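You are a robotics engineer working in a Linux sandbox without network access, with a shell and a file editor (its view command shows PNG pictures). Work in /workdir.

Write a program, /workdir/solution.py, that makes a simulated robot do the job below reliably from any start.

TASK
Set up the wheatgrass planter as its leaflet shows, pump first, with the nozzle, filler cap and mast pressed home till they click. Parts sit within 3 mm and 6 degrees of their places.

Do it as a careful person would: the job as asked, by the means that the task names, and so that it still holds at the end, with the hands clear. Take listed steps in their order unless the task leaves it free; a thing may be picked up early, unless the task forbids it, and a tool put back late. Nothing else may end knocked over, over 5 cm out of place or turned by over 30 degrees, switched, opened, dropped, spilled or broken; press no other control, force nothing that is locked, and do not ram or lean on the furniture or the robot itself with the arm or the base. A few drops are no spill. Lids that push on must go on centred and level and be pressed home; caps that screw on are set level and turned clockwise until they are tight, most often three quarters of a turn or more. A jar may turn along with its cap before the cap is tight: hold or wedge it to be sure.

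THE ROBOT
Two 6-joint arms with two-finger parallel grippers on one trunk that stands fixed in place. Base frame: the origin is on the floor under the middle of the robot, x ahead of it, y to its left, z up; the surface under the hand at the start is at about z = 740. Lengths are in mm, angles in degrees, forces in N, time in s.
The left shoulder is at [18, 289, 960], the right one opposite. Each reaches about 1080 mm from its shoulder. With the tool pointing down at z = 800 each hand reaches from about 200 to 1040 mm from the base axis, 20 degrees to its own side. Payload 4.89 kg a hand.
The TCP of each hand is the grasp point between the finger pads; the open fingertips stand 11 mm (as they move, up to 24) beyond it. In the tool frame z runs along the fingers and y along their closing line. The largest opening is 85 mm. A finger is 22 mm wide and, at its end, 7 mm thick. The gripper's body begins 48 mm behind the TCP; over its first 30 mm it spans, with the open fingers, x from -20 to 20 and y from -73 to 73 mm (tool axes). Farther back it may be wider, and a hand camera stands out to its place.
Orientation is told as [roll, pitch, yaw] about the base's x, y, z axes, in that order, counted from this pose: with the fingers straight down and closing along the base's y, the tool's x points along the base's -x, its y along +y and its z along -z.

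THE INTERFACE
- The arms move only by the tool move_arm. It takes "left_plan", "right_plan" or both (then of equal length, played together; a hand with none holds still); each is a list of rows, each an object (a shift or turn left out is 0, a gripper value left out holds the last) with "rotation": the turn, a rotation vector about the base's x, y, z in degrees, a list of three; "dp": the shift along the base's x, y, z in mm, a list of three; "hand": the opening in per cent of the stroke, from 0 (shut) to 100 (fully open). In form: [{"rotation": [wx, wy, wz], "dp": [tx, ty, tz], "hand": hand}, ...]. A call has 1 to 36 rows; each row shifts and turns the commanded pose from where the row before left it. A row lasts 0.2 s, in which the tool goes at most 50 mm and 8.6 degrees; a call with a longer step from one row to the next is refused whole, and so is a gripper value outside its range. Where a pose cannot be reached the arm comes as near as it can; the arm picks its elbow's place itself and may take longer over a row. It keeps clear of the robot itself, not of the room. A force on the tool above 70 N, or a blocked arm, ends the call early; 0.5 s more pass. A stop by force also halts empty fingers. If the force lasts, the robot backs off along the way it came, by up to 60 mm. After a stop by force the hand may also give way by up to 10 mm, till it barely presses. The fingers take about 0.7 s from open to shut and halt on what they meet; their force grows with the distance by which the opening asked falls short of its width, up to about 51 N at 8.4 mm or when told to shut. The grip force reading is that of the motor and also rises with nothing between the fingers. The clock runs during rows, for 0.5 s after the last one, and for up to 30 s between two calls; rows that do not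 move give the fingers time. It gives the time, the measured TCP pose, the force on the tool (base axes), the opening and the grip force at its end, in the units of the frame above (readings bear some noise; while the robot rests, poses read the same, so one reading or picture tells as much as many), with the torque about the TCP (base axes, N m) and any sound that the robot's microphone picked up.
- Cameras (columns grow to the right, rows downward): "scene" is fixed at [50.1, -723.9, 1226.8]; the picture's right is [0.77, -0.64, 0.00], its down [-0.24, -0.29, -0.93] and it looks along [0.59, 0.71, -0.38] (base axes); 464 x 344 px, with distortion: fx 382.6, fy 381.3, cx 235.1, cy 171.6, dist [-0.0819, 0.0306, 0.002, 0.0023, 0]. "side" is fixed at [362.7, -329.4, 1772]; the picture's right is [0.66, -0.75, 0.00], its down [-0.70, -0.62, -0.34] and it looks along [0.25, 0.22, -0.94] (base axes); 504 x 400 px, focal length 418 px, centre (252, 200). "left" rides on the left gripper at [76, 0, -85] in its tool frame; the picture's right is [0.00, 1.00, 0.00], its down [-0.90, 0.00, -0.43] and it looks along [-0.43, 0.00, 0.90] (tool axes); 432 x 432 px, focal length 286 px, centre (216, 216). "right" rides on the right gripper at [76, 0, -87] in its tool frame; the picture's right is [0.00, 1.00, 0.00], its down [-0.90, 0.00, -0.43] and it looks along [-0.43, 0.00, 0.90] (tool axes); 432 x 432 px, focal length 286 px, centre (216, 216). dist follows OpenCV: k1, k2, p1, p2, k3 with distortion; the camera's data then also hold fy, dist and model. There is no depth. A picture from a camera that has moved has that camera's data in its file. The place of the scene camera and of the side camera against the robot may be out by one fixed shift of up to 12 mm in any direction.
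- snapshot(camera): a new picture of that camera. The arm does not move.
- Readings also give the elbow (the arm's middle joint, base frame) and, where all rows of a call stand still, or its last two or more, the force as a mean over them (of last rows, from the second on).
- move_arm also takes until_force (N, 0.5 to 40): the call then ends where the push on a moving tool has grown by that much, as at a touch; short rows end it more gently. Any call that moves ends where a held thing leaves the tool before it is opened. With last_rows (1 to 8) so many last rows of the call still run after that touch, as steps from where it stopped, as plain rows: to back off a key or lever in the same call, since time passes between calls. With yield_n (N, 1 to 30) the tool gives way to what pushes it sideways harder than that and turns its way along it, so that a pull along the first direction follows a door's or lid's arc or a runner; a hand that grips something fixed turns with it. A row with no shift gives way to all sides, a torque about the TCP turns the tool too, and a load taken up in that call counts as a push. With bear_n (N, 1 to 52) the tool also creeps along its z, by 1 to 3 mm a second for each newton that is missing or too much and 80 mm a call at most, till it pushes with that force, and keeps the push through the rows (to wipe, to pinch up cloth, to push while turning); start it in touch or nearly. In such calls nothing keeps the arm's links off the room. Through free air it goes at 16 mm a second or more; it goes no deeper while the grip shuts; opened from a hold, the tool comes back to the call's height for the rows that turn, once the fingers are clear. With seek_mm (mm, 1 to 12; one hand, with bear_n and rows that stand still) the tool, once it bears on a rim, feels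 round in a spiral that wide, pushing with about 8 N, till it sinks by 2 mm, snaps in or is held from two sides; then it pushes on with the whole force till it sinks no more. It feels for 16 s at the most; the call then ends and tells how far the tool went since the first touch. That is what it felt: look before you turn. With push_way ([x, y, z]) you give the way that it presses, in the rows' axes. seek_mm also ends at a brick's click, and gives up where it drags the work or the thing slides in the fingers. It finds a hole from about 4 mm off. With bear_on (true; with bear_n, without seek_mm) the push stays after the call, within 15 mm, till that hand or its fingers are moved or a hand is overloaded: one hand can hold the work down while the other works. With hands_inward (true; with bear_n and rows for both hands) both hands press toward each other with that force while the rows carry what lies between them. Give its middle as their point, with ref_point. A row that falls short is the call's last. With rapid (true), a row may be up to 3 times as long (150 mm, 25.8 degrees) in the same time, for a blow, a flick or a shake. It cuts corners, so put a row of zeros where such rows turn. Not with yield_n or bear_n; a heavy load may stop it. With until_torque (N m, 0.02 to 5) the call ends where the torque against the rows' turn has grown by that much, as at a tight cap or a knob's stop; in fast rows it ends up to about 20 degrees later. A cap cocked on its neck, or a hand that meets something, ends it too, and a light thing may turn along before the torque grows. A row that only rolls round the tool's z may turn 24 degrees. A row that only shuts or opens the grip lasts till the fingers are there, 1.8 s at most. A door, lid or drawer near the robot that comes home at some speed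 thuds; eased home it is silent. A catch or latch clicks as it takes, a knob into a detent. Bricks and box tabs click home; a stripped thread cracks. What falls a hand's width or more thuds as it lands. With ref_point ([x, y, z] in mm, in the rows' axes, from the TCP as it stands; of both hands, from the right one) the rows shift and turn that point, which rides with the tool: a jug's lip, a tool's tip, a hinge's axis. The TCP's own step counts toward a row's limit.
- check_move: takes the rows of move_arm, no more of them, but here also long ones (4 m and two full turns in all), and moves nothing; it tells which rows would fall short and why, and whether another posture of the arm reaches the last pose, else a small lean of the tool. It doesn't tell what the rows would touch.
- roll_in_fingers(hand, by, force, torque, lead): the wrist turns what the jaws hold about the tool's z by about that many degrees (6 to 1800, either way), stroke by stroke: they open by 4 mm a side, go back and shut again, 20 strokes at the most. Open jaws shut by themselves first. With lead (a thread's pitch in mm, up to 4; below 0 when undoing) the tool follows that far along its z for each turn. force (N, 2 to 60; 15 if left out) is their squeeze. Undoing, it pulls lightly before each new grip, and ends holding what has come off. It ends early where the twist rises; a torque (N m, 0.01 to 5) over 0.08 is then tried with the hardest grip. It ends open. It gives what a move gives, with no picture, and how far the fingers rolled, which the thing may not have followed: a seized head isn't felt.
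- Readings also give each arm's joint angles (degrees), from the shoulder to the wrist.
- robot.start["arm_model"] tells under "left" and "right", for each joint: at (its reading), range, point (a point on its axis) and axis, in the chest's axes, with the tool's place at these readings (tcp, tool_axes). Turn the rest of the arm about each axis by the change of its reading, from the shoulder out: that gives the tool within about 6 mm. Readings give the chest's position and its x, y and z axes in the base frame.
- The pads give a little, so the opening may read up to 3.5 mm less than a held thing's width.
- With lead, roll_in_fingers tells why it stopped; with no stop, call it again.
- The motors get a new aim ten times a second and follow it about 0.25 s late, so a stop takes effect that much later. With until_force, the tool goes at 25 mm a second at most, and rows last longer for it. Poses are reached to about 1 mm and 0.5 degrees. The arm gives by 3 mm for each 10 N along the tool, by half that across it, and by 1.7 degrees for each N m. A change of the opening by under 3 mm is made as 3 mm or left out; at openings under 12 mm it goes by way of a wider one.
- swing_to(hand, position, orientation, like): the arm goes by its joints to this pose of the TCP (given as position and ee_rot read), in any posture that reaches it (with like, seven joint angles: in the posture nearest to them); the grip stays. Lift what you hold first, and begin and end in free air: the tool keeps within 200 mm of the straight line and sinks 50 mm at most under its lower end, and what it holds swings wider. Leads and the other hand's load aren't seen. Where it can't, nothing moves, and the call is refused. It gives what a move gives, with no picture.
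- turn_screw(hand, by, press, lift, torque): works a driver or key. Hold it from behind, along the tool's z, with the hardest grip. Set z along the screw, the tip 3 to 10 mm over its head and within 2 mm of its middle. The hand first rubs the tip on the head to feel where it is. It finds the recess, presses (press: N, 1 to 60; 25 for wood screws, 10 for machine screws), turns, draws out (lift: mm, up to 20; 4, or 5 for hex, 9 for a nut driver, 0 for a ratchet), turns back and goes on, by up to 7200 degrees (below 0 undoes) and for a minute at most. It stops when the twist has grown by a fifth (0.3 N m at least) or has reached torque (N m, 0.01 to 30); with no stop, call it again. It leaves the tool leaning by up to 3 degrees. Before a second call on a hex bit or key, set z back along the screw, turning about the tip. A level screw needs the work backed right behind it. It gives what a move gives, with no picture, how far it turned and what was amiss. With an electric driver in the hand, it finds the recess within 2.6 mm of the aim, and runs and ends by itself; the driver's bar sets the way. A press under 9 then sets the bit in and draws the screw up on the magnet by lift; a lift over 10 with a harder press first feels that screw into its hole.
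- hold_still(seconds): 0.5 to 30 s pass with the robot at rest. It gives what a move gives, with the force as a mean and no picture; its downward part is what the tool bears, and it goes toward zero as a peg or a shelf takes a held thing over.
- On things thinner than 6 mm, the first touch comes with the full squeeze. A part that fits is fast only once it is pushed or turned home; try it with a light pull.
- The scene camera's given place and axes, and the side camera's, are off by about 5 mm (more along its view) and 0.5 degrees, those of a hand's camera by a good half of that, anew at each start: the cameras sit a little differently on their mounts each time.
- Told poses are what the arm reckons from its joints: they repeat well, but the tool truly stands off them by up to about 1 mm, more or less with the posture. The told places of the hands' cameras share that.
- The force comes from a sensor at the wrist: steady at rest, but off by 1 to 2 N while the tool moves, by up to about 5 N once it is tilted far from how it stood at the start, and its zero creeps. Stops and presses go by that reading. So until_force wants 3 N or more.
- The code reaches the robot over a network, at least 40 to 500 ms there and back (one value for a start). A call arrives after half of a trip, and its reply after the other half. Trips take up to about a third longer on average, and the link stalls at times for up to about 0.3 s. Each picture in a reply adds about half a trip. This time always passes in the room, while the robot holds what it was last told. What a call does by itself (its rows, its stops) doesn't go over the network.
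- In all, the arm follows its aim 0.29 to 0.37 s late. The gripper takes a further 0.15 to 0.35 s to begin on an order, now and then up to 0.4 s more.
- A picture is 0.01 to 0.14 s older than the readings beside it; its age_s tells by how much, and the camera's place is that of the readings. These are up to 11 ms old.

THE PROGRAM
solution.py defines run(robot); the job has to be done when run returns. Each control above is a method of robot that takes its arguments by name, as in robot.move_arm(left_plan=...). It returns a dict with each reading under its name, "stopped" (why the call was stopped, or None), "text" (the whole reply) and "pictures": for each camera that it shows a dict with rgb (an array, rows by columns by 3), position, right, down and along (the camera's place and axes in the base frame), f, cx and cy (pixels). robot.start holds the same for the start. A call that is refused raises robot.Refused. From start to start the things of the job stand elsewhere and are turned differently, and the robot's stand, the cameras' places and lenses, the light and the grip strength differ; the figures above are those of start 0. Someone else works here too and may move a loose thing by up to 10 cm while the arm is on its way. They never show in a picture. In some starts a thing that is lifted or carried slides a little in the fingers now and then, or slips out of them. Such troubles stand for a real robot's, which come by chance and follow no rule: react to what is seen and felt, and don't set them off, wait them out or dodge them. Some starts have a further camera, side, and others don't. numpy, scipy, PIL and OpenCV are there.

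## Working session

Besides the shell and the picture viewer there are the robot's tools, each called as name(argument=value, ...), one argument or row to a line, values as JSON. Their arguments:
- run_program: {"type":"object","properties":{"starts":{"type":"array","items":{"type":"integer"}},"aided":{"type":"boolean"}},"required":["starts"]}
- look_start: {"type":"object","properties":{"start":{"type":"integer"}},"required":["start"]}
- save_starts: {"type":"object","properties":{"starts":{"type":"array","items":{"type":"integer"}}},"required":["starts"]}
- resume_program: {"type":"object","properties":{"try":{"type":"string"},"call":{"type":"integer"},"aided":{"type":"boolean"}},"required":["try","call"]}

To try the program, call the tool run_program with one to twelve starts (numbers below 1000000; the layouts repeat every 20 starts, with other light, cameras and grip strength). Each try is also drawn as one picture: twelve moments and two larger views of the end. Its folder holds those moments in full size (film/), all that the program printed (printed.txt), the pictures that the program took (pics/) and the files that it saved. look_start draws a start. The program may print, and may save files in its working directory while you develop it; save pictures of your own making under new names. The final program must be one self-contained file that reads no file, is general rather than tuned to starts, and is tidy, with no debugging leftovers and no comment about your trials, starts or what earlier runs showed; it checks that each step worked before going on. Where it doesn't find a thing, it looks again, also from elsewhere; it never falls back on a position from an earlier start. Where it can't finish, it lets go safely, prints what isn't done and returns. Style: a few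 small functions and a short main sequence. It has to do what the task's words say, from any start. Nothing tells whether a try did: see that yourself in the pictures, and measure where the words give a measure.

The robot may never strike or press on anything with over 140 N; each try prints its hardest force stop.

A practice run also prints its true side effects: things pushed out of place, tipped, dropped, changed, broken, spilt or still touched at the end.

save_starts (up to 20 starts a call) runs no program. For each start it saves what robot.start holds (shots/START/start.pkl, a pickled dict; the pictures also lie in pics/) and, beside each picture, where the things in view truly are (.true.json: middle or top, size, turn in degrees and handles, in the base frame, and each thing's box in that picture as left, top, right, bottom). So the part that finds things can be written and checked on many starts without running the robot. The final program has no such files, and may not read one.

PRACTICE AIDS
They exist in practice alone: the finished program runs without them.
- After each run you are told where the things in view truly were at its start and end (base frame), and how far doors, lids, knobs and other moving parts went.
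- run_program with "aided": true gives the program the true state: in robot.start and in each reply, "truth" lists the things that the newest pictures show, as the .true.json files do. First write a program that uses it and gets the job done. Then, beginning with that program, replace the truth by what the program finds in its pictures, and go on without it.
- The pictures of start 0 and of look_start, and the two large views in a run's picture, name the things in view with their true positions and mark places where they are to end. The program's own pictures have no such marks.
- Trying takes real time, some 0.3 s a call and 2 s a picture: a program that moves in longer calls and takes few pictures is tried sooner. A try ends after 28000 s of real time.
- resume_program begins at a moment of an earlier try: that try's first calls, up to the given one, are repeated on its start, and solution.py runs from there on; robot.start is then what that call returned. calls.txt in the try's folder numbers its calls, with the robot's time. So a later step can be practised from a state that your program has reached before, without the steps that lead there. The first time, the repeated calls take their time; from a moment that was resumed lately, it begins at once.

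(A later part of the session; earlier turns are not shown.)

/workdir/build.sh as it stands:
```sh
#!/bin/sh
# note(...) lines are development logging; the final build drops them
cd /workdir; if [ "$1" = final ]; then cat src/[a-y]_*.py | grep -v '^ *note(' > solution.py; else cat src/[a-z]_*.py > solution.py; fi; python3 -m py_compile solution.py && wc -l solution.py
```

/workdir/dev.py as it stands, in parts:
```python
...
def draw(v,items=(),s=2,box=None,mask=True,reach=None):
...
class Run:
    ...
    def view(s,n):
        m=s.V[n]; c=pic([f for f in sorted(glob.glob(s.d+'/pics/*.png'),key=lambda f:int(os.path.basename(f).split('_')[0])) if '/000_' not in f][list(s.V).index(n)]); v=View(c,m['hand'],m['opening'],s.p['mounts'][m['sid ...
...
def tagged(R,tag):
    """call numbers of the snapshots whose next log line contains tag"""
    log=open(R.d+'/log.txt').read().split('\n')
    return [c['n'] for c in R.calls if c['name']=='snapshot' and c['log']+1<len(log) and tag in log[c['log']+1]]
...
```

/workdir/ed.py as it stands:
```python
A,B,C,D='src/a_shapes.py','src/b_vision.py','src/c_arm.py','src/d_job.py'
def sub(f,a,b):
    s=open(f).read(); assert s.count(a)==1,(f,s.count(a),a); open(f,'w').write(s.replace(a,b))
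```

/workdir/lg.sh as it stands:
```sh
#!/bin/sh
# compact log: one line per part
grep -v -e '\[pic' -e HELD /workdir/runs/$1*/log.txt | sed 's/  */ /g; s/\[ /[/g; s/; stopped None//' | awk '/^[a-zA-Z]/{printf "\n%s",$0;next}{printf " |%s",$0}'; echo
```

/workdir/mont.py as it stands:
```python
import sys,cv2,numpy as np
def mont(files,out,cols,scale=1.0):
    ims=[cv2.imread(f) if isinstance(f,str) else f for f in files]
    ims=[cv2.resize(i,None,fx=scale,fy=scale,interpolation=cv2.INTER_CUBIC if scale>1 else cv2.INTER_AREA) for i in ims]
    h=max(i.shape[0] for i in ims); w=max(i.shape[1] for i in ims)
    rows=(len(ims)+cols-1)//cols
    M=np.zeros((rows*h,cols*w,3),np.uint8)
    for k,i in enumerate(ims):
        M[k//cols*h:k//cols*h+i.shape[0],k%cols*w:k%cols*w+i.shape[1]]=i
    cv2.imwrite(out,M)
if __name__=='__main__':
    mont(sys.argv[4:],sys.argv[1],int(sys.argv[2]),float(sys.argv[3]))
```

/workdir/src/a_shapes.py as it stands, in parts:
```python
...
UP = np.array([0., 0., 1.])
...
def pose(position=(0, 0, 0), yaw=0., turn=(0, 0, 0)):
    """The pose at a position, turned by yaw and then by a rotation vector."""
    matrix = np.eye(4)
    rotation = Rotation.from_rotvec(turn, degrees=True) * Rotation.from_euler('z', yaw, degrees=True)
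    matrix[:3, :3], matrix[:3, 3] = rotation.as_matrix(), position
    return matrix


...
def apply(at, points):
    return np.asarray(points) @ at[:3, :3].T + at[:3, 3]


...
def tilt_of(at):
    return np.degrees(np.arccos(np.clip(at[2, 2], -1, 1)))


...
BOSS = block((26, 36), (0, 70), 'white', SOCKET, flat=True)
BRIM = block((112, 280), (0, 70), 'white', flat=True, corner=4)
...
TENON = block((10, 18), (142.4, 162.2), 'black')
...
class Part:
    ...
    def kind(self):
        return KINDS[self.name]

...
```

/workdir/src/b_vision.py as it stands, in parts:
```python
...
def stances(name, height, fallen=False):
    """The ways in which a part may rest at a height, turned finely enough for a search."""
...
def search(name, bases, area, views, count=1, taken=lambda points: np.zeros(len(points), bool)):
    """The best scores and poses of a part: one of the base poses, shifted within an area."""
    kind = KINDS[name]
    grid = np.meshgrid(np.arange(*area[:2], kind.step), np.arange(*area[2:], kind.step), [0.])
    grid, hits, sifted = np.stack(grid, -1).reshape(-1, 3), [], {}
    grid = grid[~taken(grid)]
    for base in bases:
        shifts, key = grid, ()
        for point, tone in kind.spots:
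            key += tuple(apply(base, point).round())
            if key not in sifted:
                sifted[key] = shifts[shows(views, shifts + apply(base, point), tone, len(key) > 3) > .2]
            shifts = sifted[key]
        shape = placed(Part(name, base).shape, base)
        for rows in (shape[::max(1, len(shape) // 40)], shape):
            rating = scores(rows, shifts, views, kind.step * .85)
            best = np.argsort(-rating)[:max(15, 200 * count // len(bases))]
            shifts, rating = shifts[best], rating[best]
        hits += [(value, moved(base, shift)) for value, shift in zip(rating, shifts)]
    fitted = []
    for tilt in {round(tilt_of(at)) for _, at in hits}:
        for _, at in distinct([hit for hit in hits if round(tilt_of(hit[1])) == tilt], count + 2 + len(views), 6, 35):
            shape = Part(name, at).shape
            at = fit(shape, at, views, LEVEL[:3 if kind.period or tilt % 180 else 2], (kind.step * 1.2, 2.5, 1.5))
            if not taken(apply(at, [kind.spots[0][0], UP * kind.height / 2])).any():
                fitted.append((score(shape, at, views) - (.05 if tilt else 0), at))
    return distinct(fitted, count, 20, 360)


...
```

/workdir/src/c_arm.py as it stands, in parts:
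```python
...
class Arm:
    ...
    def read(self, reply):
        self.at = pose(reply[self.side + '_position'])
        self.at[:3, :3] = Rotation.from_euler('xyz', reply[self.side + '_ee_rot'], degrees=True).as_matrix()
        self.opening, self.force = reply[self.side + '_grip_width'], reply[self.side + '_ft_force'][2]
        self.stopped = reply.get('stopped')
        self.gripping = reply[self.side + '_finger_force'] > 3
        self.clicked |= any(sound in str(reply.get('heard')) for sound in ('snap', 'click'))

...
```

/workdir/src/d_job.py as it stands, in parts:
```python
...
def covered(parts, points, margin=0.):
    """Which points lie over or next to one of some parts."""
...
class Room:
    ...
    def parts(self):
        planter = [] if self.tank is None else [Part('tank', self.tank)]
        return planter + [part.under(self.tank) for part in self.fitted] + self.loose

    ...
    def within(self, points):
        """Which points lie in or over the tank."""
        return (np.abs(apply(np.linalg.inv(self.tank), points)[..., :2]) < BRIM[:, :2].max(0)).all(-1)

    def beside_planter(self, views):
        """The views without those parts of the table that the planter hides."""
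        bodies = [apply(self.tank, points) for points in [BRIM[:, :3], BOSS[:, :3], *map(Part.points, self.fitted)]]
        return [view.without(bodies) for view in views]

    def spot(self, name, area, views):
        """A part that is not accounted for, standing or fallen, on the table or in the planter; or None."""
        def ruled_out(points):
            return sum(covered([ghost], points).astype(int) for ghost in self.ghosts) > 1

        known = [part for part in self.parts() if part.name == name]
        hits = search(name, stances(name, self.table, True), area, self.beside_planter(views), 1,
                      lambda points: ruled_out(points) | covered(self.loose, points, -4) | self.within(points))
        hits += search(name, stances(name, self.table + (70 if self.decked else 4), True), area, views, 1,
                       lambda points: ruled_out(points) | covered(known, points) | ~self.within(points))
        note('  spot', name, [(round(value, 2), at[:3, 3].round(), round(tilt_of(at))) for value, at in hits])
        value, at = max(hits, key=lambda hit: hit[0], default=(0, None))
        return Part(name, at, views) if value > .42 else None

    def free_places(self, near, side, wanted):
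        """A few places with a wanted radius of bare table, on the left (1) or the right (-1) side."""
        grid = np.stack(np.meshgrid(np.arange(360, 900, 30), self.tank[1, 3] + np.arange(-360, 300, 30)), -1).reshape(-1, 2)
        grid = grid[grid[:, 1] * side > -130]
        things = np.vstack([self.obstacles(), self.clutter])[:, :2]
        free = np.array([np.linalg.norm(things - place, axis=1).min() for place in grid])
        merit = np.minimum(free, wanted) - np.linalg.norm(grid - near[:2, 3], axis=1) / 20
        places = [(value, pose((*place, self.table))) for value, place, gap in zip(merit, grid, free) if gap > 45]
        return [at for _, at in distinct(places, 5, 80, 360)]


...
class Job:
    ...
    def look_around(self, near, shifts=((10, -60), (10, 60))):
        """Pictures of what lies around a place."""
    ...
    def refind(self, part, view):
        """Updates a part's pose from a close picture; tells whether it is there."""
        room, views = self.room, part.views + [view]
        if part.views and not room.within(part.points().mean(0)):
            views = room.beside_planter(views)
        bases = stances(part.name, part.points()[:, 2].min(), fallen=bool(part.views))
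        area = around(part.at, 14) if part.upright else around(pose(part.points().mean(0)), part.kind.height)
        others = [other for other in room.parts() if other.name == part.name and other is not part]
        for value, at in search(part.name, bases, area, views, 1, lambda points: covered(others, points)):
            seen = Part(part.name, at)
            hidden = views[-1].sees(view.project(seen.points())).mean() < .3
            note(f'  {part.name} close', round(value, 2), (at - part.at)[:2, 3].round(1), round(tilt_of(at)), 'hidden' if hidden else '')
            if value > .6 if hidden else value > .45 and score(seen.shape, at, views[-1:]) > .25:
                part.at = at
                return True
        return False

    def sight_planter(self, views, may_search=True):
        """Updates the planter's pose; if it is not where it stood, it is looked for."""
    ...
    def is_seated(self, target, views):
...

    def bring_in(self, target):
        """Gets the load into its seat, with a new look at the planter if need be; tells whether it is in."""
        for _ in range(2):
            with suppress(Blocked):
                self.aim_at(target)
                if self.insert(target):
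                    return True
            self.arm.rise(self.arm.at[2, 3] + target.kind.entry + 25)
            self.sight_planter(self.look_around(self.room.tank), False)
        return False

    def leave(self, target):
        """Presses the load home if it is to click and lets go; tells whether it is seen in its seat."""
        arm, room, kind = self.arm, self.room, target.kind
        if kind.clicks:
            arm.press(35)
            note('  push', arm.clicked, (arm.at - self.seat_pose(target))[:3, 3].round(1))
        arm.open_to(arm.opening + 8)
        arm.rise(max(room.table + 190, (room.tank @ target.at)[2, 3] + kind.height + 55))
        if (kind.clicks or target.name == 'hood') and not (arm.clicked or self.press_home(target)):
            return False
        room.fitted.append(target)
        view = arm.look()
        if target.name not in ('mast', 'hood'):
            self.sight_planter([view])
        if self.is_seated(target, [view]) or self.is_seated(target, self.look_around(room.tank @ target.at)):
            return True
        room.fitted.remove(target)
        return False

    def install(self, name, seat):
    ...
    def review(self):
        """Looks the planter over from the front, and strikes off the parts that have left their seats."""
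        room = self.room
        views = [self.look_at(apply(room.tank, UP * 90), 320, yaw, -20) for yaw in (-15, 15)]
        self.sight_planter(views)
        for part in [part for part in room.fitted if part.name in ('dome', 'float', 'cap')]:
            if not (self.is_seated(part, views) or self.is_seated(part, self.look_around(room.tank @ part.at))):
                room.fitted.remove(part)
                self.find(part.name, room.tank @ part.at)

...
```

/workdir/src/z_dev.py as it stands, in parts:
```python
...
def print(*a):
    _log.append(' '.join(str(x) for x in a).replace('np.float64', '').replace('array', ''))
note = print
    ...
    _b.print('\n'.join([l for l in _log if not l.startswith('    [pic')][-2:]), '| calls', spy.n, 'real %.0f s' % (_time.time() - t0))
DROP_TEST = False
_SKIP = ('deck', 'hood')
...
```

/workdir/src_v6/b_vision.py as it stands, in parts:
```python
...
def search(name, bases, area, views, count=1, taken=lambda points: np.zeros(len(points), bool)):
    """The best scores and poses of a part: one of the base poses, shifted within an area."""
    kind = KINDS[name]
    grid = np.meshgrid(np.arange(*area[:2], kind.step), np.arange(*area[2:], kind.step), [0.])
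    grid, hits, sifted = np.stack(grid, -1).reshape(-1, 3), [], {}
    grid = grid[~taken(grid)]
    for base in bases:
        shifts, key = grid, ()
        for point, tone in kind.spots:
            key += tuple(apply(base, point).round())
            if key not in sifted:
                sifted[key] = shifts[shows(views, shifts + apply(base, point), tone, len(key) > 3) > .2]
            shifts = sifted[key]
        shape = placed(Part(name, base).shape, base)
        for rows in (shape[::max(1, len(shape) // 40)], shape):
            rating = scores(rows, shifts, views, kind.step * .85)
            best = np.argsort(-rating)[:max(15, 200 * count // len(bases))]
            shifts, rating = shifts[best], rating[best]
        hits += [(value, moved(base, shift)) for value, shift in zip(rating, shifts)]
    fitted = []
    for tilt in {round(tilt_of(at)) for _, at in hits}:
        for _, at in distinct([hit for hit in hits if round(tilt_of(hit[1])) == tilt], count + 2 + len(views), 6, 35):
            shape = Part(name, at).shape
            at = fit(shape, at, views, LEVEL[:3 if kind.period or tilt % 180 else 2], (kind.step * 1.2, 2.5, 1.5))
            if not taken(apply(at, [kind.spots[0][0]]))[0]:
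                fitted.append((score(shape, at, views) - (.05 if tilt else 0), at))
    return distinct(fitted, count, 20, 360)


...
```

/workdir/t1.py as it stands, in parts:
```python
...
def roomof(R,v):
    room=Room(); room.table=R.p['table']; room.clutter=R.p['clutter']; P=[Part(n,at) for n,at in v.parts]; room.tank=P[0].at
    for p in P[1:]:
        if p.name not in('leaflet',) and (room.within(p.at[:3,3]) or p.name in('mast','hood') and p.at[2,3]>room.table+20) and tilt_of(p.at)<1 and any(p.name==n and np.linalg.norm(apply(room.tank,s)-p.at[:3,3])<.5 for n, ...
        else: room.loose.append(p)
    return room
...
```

resume_program(
  try="022_start41",
  call=231,
)

```text
start 41: the program ran to its end; ended at 898 s after 147 calls; force stops 0; side effects: none; picture: runs/025_start41/film.png
truly, at the start (base frame, mm): black water pump middle [838.0, -164.0, 759.0], turned -122.0 degrees; teal planter deck middle [791.0, 48.0, 755.0], turned -96.0 degrees; black net pot middle [467.0, -3.0, 761.0], turned -3.0 degrees; brown seed pod middle [855.0, -240.0, 764.0], turned -101.0 degrees; clear dome middle [365.0, 220.0, 757.0], turned -108.0 degrees; black net pot middle [382.0, -26.0, 761.0], turned 130.0 degrees; brown seed pod middle [658.0, -186.0, 764.0], turned 69.0 degrees; clear dome middle [453.0, 86.0, 757.0], turned 86.0 degrees; black net pot middle [392.0, -263.0, 761.0], turned -45.0 degrees; brown seed pod middle [657.0, -273.0, 764.0], turned -47.0 degrees; clear dome middle [597.0, 283.0, 757.0], turned -65.0 degrees; black net pot middle [537.0, -248.0, 761.0], turned -44.0 degrees; brown seed pod middle [438.0, -169.0, 764.0], turned -90.0 degrees; clear dome middle [820.0, 237.0, 757.0], turned 111.0 degrees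; red level float middle [581.0, -173.0, 767.0], turned 53.0 degrees; white lamp hood middle [870.0, 350.0, 750.0], turned -180.0 degrees
truly, at the end (base frame, mm): teal planter deck middle [626.0, 51.0, 817.0], turned -90.0 degrees; black net pot middle [640.0, 146.0, 801.0], turned -3.0 degrees; brown seed pod middle [639.0, 19.0, 807.0], turned -100.0 degrees; clear dome middle [639.0, 20.0, 830.0], turned -134.0 degrees; black net pot middle [640.0, 82.0, 801.0], turned 129.0 degrees; brown seed pod middle [640.0, 82.0, 807.0], turned 64.0 degrees; clear dome middle [639.0, -46.0, 830.0], turned 85.0 degrees; black net pot middle [640.0, -46.0, 801.0], turned -45.0 degrees; brown seed pod middle [640.0, -46.0, 807.0], turned 11.0 degrees; clear dome middle [640.0, 145.0, 830.0], turned -175.0 degrees; black net pot middle [639.0, 19.0, 801.0], turned -35.0 degrees; brown seed pod middle [640.0, 146.0, 807.0], turned -89.0 degrees; clear dome middle [640.0, 83.0, 830.0], turned 36.0 degrees; red level float middle [594.0, -13.0, 799.0], turned 52.0 degrees; white lamp hood middle [661.0, 50.0, 920.0], turned -90.0 degrees; yellow filler cap middle [594.0, 115.0, 813.0], turned -177.0 degrees
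  seated 1.00 [1.8 0.5]
The planter is set up. | calls 147 real 557 s
```

resume_program(
  try="022_start77",
  call=316,
)

```text
start 77: the program ran to its end; ended at 1851 s after 201 calls; force stops 0; side effects: none; picture: runs/026_start77/film.png
truly, at the start (base frame, mm): black water pump middle [722.0, -171.0, 759.0], turned 73.0 degrees; teal planter deck middle [734.0, 66.0, 755.0], turned -92.0 degrees; black net pot middle [431.0, 215.0, 761.0], turned -2.0 degrees; brown seed pod middle [696.0, -226.0, 764.0], turned 101.0 degrees; clear dome middle [486.0, 293.0, 757.0], turned -89.0 degrees; black net pot middle [559.0, -298.0, 761.0], turned 173.0 degrees; brown seed pod middle [455.0, -188.0, 764.0], turned -8.0 degrees; clear dome middle [440.0, 61.0, 757.0], turned -104.0 degrees; black net pot middle [720.0, -320.0, 761.0], turned 157.0 degrees; brown seed pod middle [781.0, -158.0, 764.0], turned -71.0 degrees; clear dome middle [571.0, 297.0, 757.0], turned -113.0 degrees; black net pot middle [440.0, -97.0, 761.0], turned 14.0 degrees; brown seed pod middle [443.0, -30.0, 764.0], turned 82.0 degrees; clear dome middle [336.0, 339.0, 757.0], turned 162.0 degrees; red level float middle [381.0, -335.0, 767.0], turned -165.0 degrees; white lamp hood middle [763.0, 345.0, 750.0], turned -180.0 degrees
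truly, at the end (base frame, mm): teal planter deck middle [578.0, 54.0, 817.0], turned -88.0 degrees; black net pot middle [591.0, 87.0, 801.0], turned 0.0 degrees; brown seed pod middle [595.0, -40.0, 807.0], turned 101.0 degrees; clear dome middle [593.0, 24.0, 830.0], turned -116.0 degrees; black net pot middle [588.0, 151.0, 801.0], turned 42.0 degrees; brown seed pod middle [593.0, 23.0, 807.0], turned -6.0 degrees; clear dome middle [593.0, -40.0, 830.0], turned -103.0 degrees; black net pot middle [594.0, -40.0, 801.0], turned -103.0 degrees; brown seed pod middle [590.0, 86.0, 807.0], turned -68.0 degrees; clear dome middle [590.0, 87.0, 830.0], turned -80.0 degrees; black net pot middle [594.0, 23.0, 801.0], turned -33.0 degrees; brown seed pod middle [588.0, 150.0, 807.0], turned 84.0 degrees; clear dome middle [587.0, 152.0, 830.0], turned 29.0 degrees; red level float middle [548.0, -11.0, 799.0], turned -169.0 degrees; white lamp hood middle [763.0, 345.0, 750.0], turned -180.0 degrees; yellow filler cap middle [544.0, 117.0, 813.0], turned 93.0 degrees
Stopped: the mast could not be taken.
Not in place: mast, hood. | calls 201 real 2120 s
```

```bash
cd /workdir && ./lg.sh 025_start41 | sed 's/((/(/g; s/(\[/[/g; s/\])/]/g'; ./lg.sh 026_start77 | sed 's/((/(/g; s/(\[/[/g; s/\])/]/g'
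```

```text
 | planter 0.79 [-0. -0.6] 0.1 | seated 0.86 [-1.3 -0.1] | seated 0.88 [-1.1 1.3] | seated 0.85 [0.6 0.5] | [5 heard thud] | spot dome [(0.9), [541., 47., 773.], 180), (0.22), [674., 72., 830.], 90)]
dome (14, 96, 73) | plan 1.29 lean 35 | dome close 0.9 [0.2 0. ] 180  | aside 0.21 [420. 32. 760.] 90 55 | spot dome [(0.88), [420., 32., 760.], 90), (0.08), [573., 187., 809.], 0)]
dome (14, 96, 73) | plan 0.66 lean 35 | dome close 0.88 [-0.3 0.1] 90  | aside 0.02 [420. 50. 739.] 0 55 | spot dome [(0.85), [421., 51., 739.], 0), (0.1), [573., 188., 809.], 0)]
dome (14, 96, 73) | plan 0.00 lean 0 | dome close 0.85 [-0.1 0. ] 0  | held 0.27 0.33 -1.4 | planter 0.93 [0.4 0.3] 0.1 | touch True [-0. -0.8 -0.1] | planter 0.92 [-0.2 -0. ] 0.1 | seated 0.98 [-0.5 -1.9]
float (-32, -64, 32) | plan 0.01 lean 0 | float close 1.0 [-0.9 -0. ] 0  | held 0.91 1.00 -0.6 | planter 0.70 [-0.5 -0.1] -0.1 | hole 0.55 [1.6 -0. ] | tip 0.82 [0.3 -0.7] | touch True [-0.1 0.2 37.6] | press [0.2 0.2 37.4] | held 0.96 0.97 -0.0 | touch True [1. -0.2 38.2] | press [1.1 0. 38.2] | held 0.99 0.98 0.2 | touch True [-0.6 0.1 37. ] | press [-0.7 0.4 -0.1] | planter 0.85 [-2. 0.1] 0.1 | seated 0.98 [1. -0.5]
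cap (-32, 64, 62) | plan 0.01 lean 0 | cap close 0.92 [-0.4 -0.1] 0  | held 0.69 0.69 0.0 | planter 0.78 [0.2 -1.1] 0.2 | hole 0.72 [2.7 1.3] | touch True [-0.3 0.5 6.2] | push False [-0.4 0.8 -0.8] | [99 heard snap] | top press True [0.1 0.9 0.2] | planter 0.95 [-2.2 -0.6] -0.1 | seated 0.90 [0.7 0.7]
mast (69, 0, 27.5) | plan 0.01 lean 0 | mast close 0.75 [-0.7 -0.4] 0  | held 0.39 0.36 0.2 | planter 0.81 [0.6 0.9] -0.0 | touch True [0.2 0.1 0.5] | [116 heard snap] | push True [0.6 -0.5 -15.3] | seated 0.83 [-1. -0.5]
hood (69, 0, 170) | plan 0.07 lean 0 | hood close 0.86 [0.2 -1.2] 0  | held 0.29 0.38 -0.7 | touch True [0.2 -0.3 0.6] | top press False [-0.3 0. -0.1] | seated 0.88 [-0.4 -0.6]
review | planter 0.97 [-0.7 -0.3] 0.0 | seated 0.83 [-0.3 0.4] | seated 0.88 [0.1 1.9] | seated 0.94 [1.7 0.8] | seated 0.90 [1.1 -1. ] | seated 1.00 [1.9 0.7] | seated 1.00 [1.8 0.5]
The planter is set up.
 | planter 0.97 [1.1 0.9] -0.1 | seated 0.87 [-0.5 0.7] | seated 0.91 [0.7 -0.3] | seated 0.92 [0.5 -1. ] | seated 0.85 [0. 0.6] | seated 1.00 [2. -1.] | seated 0.97 [1.8 -0.1] | spot mast [(0.69), [582., 324., 747.], 90)]
mast (69, 0, 27.5) | plan 0.40 lean 40 | mast close 0.79 [129.6 -75.6] 90  | plan 0.45 lean 40 | mast close 0.67 [-126.6 74.5] 90  | plan 0.43 lean 40 | mast close 0.79 [126.9 -74.7] 90  | plan 0.45 lean 40 | mast close 0.68 [-127.2 74.9] 90  | plan 0.42 lean 40 | mast close 0.78 [128.1 -75.4] 90  | plan 0.45 lean 40 | mast close 0.63 [-128.3 75.8] 90  | plan 0.42 lean 40 | mast close 0.8 [120.7 -71.2] 90  | aside 0.37 [391. 104. 747.] 90 40 | spot mast [(0.74), [391., 95., 747.], 90), (0.09), [643., 90., 822.], 90)]
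mast (69, 0, 27.5) | plan 0.18 lean 40 | mast close 0.56 [-1. -0.2] 90  | spot mast [(0.76), [392., 95., 747.], 90), (0.12), [673., 72., 822.], 90)] | plan 0.18 lean 40 | mast close 0.76 [-0.6 7.6] 90  | plan 0.18 lean 40 | mast close 0.77 [-0.2 -3.9] 90  | held 0.00 0.00 0.0 | planter 0.26 [0.7 -0.5] 0.2 | planter 0.92 [0.4 -0.4] -0.1 | touch True [-0.4 0.7 36.2] | [88 heard snap] | press [-0.1 0.6 4.4] | push True [-0.4 0.5 -0.3] | seated 0.20 [5.3 0.5] | seated 0.09 [-0.1 0.8] | spot mast [(0.67), [642., -79., 752.], 90), (0.33), [629., 71., 810.], 0)]
mast (69, 0, 27.5) | plan 3.18 lean 40 | blocked [642. 2. 901.] | spot mast [(0.62), [638., 66., 752.], 90), (0.46), [628., 37., 810.], 0)] | plan 3.16 lean 35 | blocked [643. -48. 835.] | spot mast [(0.31), [635., 79., 740.], 0), (0.43), [518., -89., 822.], 90)] | plan 1.71 lean 45 | mast close 0.63 [-7. 205.7] 90  | plan 2.78 lean 0 | mast close 0.38 [110. -187.7] 90 hidden | spot mast [(0.26), [513., 153., 740.], 0), (0.3), [553., 78., 810.], 0)] | spot mast [(0.57), [637., -85., 752.], 90), (0.28), [555., 186., 810.], 0)] | plan 3.18 lean 40 | blocked [635. -4. 897.] | spot mast [(0.49), [655., 73., 740.], 0), (0.45), [627., 36., 810.], 0)] | plan 0.02 lean 0 | blocked [655. 73. 952.] | spot mast [(0.39), [652., 61., 740.], 0), (0.36), [627., 41., 810.], 0)] | spot mast [(0.38), [654., 78., 752.], 90), (0.3), [554., 184., 810.], 0)] | spot mast [(0.53), [773., 395., 740.], 0), (0.32), [559., 180., 810.], 0)] | plan 0.63 lean 0 | mast close 0.58 [-145.5 5.2] 90  | plan 1.81 lean 35 | mast close 0.62 [47.8 1.9] 90 
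Stopped: the mast could not be taken.
Not in place: mast, hood.
```

```bash
cd /workdir && export OMP_NUM_THREADS=1 OPENBLAS_NUM_THREADS=1 && grep -n -A14 "touch True" runs/026_start77/log.txt | head -24; python3 - <<'E'
from dev import *
R=Run('026_start77'); print(list(R.V))
ns=[n for n in R.V if n>86][:3]; pre=tagged(R,'mast close')
ims=[]
for n in [pre[1],pre[7],tagged(R,'HELD')[0]]+ns:
    v=R.view(n); ims.append(draw(v,[(TENON,v.parts[0][1]@pose((69,0,27.5)))],s=1,mask=False))
mont(ims,'v/a.png',3,1)
E
```

```text
59:  touch True [-0.4  0.7 36.2]
60-    [88 heard snap; stopped None]
61-  press [-0.1  0.6  4.4]
62-  push True [-0.4  0.5 -0.3]
63-    [pic 94 left]
64-  seated 0.20 [5.3 0.5]
65-    [pic 97 left]
66-    [pic 99 left]
67-  seated 0.09 [-0.1  0.8]
68-    [pic 101 left]
69-    [pic 103 left]
70-  spot mast [((0.67), ([642., -79., 752.]), 90), ((0.33), ([629.,  71., 810.]), 0)]
71-mast (69, 0, 27.5)
72-  plan 3.18 lean 40
73-  blocked [642.   2. 901.]
[2, 4, 6, 8, 12, 17, 22, 27, 32, 37, 42, 53, 55, 59, 61, 63, 67, 71, 78, 81, 83, 94, 97, 99, 101, 103, 111, 113, 120, 122, 127, 132, 134, 136, 138, 140, 142, 144, 151, 153, 159, 161, 163, 165, 167, 169, 172, 174, 176, 178, 180, 183, 185, 187, 189, 191, 195, 199]
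```

View /workdir/v/a.png

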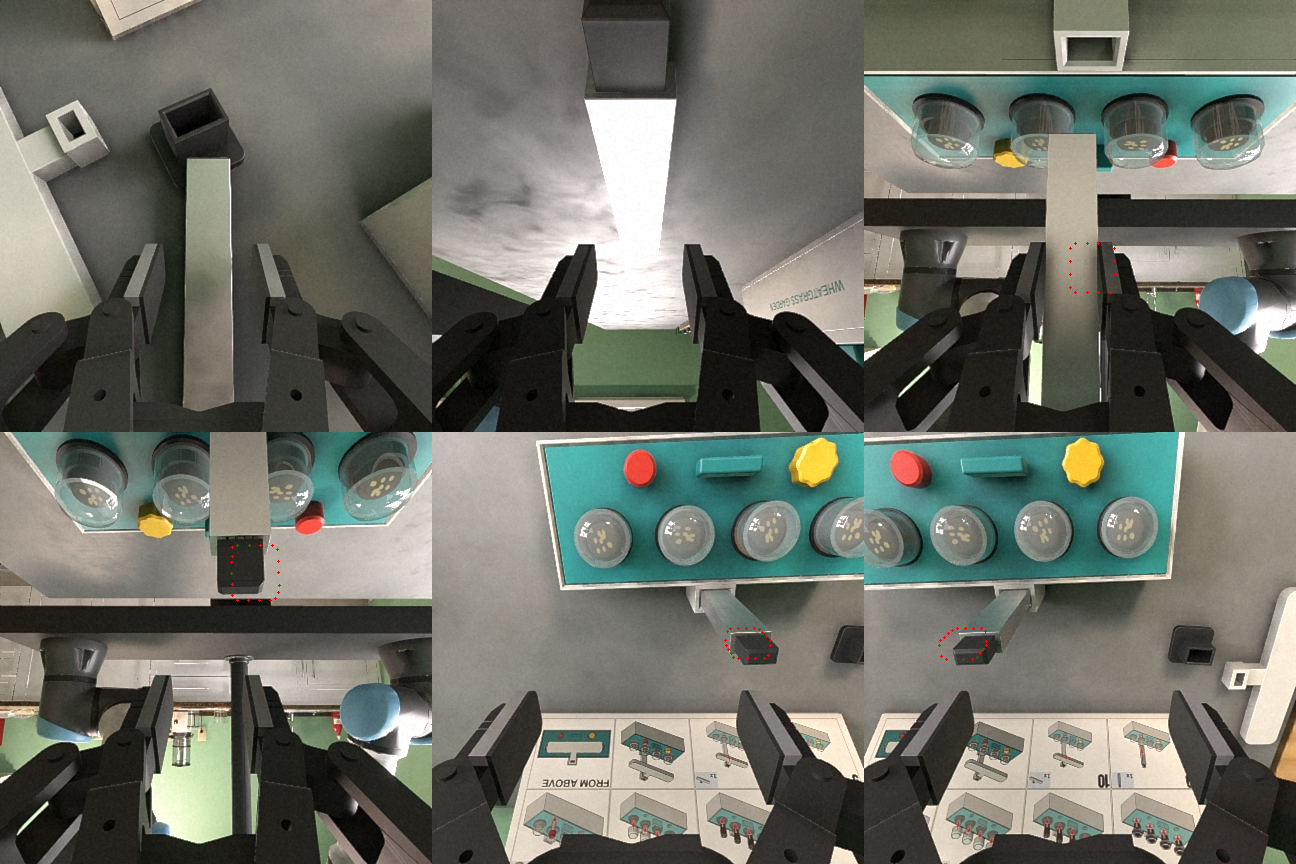

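```bash
cd /workdir && export OMP_NUM_THREADS=1 OPENBLAS_NUM_THREADS=1 && python3 - <<'E'
from ed import *
sub(B,"""            if not taken(apply(at, [kind.spots[0][0], UP * kind.height / 2])).any():
""","""            if not taken(apply(at, [kind.spots[0][0]]))[0]:
""")
sub(D,'''        """Which points lie in or over the tank."""
        return (np.abs(apply(np.linalg.inv(self.tank), points)[..., :2]) < BRIM[:, :2].max(0)).all(-1)
''','''        """Which points lie well in or over the tank with its socket."""
        points = apply(np.linalg.inv(self.tank), points)[..., :2]
        return np.any([((points > top[:, :2].min(0) + 3) & (points < top[:, :2].max(0) - 3)).all(-1)
                       for top in (BRIM, BOSS)], 0)
''')
s=open(D).read()
i=s.index("        known = [part for part in self.parts() if part.name == name]\n        hits = search"); j=s.index("    def free_places")
s=s[:i]+'''        known = [part for part in self.parts() if part.name == name]
        outside = search(name, stances(name, self.table, True), area, self.beside_planter(views), 2,
                         lambda points: ruled_out(points) | covered(self.loose, points, -4) | self.within(points))
        inside = search(name, stances(name, self.table + (70 if self.decked else 4), True), area, views, 1,
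                        lambda points: ruled_out(points) | covered(known, points) | ~self.within(points))
        hits = [hit for hit in outside if self.within(Part(name, hit[1]).points()).mean() < .05] + inside
        note('  spot', name, [(round(value, 2), at[:3, 3].round(), round(tilt_of(at))) for value, at in hits])
        value, at = max(hits, key=lambda hit: hit[0], default=(0, None))
        return Part(name, at, views) if value > .42 else None

'''+s[j:]
open(D,'w').write(s)
sub(D,"""                part.at = at
                return True
""","""                part.at, part.views = at, part.views and part.views + [view]
                return True
""")
sub(D,"""        if self.is_seated(target, [view]) or self.is_seated(target, self.look_around(room.tank @ target.at)):
            return True
        room.fitted.remove(target)
        return False
""","""        return self.verify(target, [view])
""")
sub(D,"""    def bring_in(self, target):""",'''    def verify(self, part, views):
        """Strikes a fitted part off unless the views, or else new ones from above, show it in its seat."""
        if not self.is_seated(part, views):
            views = self.look_around(self.room.tank @ part.at)
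            self.sight_planter(views)
            if not self.is_seated(part, views):
                self.room.fitted.remove(part)
        return part in self.room.fitted

    def bring_in(self, target):''')
sub(D,"""            if not (self.is_seated(part, views) or self.is_seated(part, self.look_around(room.tank @ part.at))):
                room.fitted.remove(part)
""","""            if not self.verify(part, views):
""")
E
./build.sh
```

```text
1496 solution.py
```

resume_program(
  try="022_start77",
  call=316,
)

```text
start 77: the program ran to its end; ended at 1624 s after 295 calls; force stops 0; side effects: none; picture: runs/027_start77/film.png
truly, at the start (base frame, mm): black water pump middle [722.0, -171.0, 759.0], turned 73.0 degrees; teal planter deck middle [734.0, 66.0, 755.0], turned -92.0 degrees; black net pot middle [431.0, 215.0, 761.0], turned -2.0 degrees; brown seed pod middle [696.0, -226.0, 764.0], turned 101.0 degrees; clear dome middle [486.0, 293.0, 757.0], turned -89.0 degrees; black net pot middle [559.0, -298.0, 761.0], turned 173.0 degrees; brown seed pod middle [455.0, -188.0, 764.0], turned -8.0 degrees; clear dome middle [440.0, 61.0, 757.0], turned -104.0 degrees; black net pot middle [720.0, -320.0, 761.0], turned 157.0 degrees; brown seed pod middle [781.0, -158.0, 764.0], turned -71.0 degrees; clear dome middle [571.0, 297.0, 757.0], turned -113.0 degrees; black net pot middle [440.0, -97.0, 761.0], turned 14.0 degrees; brown seed pod middle [443.0, -30.0, 764.0], turned 82.0 degrees; clear dome middle [336.0, 339.0, 757.0], turned 162.0 degrees; red level float middle [381.0, -335.0, 767.0], turned -165.0 degrees; white lamp hood middle [763.0, 345.0, 750.0], turned -180.0 degrees
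truly, at the end (base frame, mm): teal planter deck middle [579.0, 53.0, 817.0], turned -88.0 degrees; black net pot middle [591.0, 87.0, 801.0], turned 0.0 degrees; brown seed pod middle [596.0, -40.0, 807.0], turned 103.0 degrees; clear dome middle [594.0, 22.0, 830.0], turned -115.0 degrees; black net pot middle [589.0, 151.0, 801.0], turned 42.0 degrees; brown seed pod middle [594.0, 22.0, 807.0], turned -5.0 degrees; clear dome middle [595.0, -40.0, 830.0], turned -100.0 degrees; black net pot middle [595.0, -41.0, 801.0], turned -100.0 degrees; brown seed pod middle [590.0, 86.0, 807.0], turned -69.0 degrees; clear dome middle [590.0, 86.0, 830.0], turned -80.0 degrees; black net pot middle [594.0, 22.0, 801.0], turned -32.0 degrees; brown seed pod middle [589.0, 150.0, 807.0], turned 84.0 degrees; clear dome middle [588.0, 151.0, 830.0], turned 29.0 degrees; red level float middle [550.0, -12.0, 799.0], turned -171.0 degrees; white lamp hood middle [614.0, 54.0, 920.0], turned -88.0 degrees; yellow filler cap middle [545.0, 116.0, 813.0], turned 93.0 degrees
  seated 0.97 [ 1.4 -0.4]
The planter is set up. | calls 295 real 1791 s
```

```bash
cd /workdir && ./lg.sh 027_start77 | sed 's/((/(/g; s/(\[/[/g; s/\])/]/g'
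```

```text
 | planter 0.97 [1.1 1. ] -0.1 | seated 0.89 [-0.5 0.6] | seated 0.92 [0.7 -0.3] | seated 0.91 [0.5 -1. ] | seated 0.85 [-0.1 0.5] | seated 1.00 [1.9 -1.1] | seated 0.98 [1.7 -0.1] | spot mast [(0.68), [582., 323., 747.], 90), (0.5), [603., 311., 747.], 90), (0.07), [719., 249., 817.], 90)]
mast (69, 0, 27.5) | plan 0.40 lean 40 | mast close 0.8 [126.7 -74. ] 90  | plan 0.46 lean 40 | mast close 0.8 [-0.5 1. ] 90  | held 0.00 0.00 0.0 | planter 0.26 [0.5 -0.6] 0.1 | planter 0.93 [0.5 -0. ] -0.1 | touch True [-0.5 0.3 39.4] | press [-0.6 0.3 39.4] | held 0.00 0.00 0.0 | touch True [1.6 -0.8 39.6] | press [1.6 -0.5 39.6] | held 0.00 0.00 0.0 | touch True [-1.4 0.3 39.1] | press [-1.4 0.4 39.1] | held 0.00 0.00 0.0 | touch True [0.2 0.7 39.4] | press [0.2 0.6 39.3] | held 0.00 0.00 0.0 | touch True [-0.4 -1.3 39.3] | press [-0.4 -1.2 39.3] | held 0.00 0.00 0.0 | touch True [-0.2 0.7 39.3] | press [-0.2 0.8 39.2] | held 0.00 0.00 0.0 | touch True [0.3 -0.7 39.5] | press [0.2 -0.7 39.5] | held 0.00 0.00 0.0 | touch True [1.6 -0.4 39.2] | press [1.9 -0.3 39.2] | held 0.00 0.00 0.0 | touch True [-1.2 0.2 39.1] | press [-1.3 0.2 39.1] | held 0.00 0.00 0.0 | touch True [0.6 1.6 39. ] | press [0.5 1.6 39. ] | held 0.00 0.00 0.0 | touch True [-1.1 -1.8 39. ] | press [-1.2 -1.8 39. ] | held 0.00 0.00 0.0 | touch True [-0.5 1.5 39.1] | press [-0.6 1.5 39.1] | held 0.00 0.00 0.0 | touch True [0.6 -1.4 39. ] | press [0.6 -1.5 39. ] | held 0.00 0.00 0.0 | planter 0.95 [0. -0.2] -0.0 | held 0.00 0.00 0.0 | planter 0.26 [-0.1 -0.3] 0.1 | planter 0.94 [-0. 0.1] -0.0 | touch True [-0.5 -1.2 38.9] | press [-0.5 -1.2 38.9] | held 0.00 0.00 0.0 | touch True [1.2 0.1 38.9] | press [1. 0.1 38.9] | held 0.00 0.00 0.0 | touch True [-0.7 0. 38.9] | press [-0.8 0. 38.8] | held 0.00 0.00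 0.0 | touch True [0.1 0.8 38.7] | press [0.1 0.8 38.7] | held 0.00 0.00 0.0 | touch True [-0.9 -0.7 38.6] | press [-0.8 -0.5 38.7] | held 0.00 0.00 0.0 | touch True [-0.5 0.2 38.5] | press [-0.5 0.1 38.5] | held 0.00 0.00 0.0 | touch True [0.8 -0.4 38.7] | press [0.7 -0.4 38.7] | held 0.00 0.00 0.0 | touch True [2.3 0. 38.7] | press [2.3 0.1 38.7] | held 0.00 0.00 0.0 | touch True [-2.1 0. 38.4] | press [-2.2 0. 38.4] | held 0.00 0.00 0.0 | touch True [1. 1.3 38.5] | press [1. 1.2 38.5] | held 0.00 0.00 0.0 | touch True [-1.5 -1.5 38.2] | press [-1.4 -1.5 38.2] | held 0.00 0.00 0.0 | touch True [-1.3 1.5 38.5] | press [-1.3 1.6 38.4] | held 0.00 0.00 0.0 | touch True [0.7 -1.7 38.1] | press [0.8 -1.6 38.1] | held 0.00 0.00 0.0 | planter 0.94 [-0.2 0.1] -0.0 | aside 0.28 [360. 111. 740.] 0 50 | spot mast [(0.64), [352., 106., 747.], 90), (0.51), [483., 181., 747.], 90)]
mast (69, 0, 27.5) | plan 1.12 lean 0 | mast close 0.66 [9.8 4.9] 90  | aside 0.10 [388. 74. 747.] 90 1 | spot mast [(0.76), [390., 68., 747.], 90), (0.17), [360., 187., 740.], 0), (0.11), [457., 107., 817.], 90)]
mast (69, 0, 27.5) | plan 0.18 lean 40 | mast close 0.74 [-1. 3.4] 90  | held 0.00 0.00 0.0 | planter 0.27 [0. -0.3] 0.2 | planter 0.90 [0. -0.1] -0.0 | touch True [0.3 0.9 43.3] | press [-0.2 0.7 42.7] | held 0.00 0.00 0.0 | touch True [1.2 0.5 42.8] | [259 heard snap] | press [2.1 0.3 10.9] | push True [1.9 0.4 5.7] | seated 0.15 [4.3 0.2] | planter 0.84 [2.7 3. ] 1.4 | seated 0.82 [0.7 0.6]
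hood (69, 0, 170) | plan 0.11 lean 0 | hood close 0.88 [0.5 -0.7] 0  | held 0.29 0.21 0.8 | touch True [1. 0. 0.3] | top press False [-0.3 0.1 0.1] | seated 0.92 [0.5 0.9]
review | planter 0.96 [-0. 0.5] 1.9 | seated 0.91 [-0.7 2. ] | seated 0.88 [0.7 0.1] | seated 0.94 [-0.5 0.4] | seated 0.90 [-0.9 0.7] | seated 0.99 [1.8 -0.8] | seated 0.97 [1.4 -0.4]
The planter is set up.
```

```bash
cd /workdir && rm src/z_resume.py && sed -i 's/^DROP_TEST = False/DROP_TEST = True/' src/z_dev.py && ./build.sh
```

```text
1483 solution.py
```

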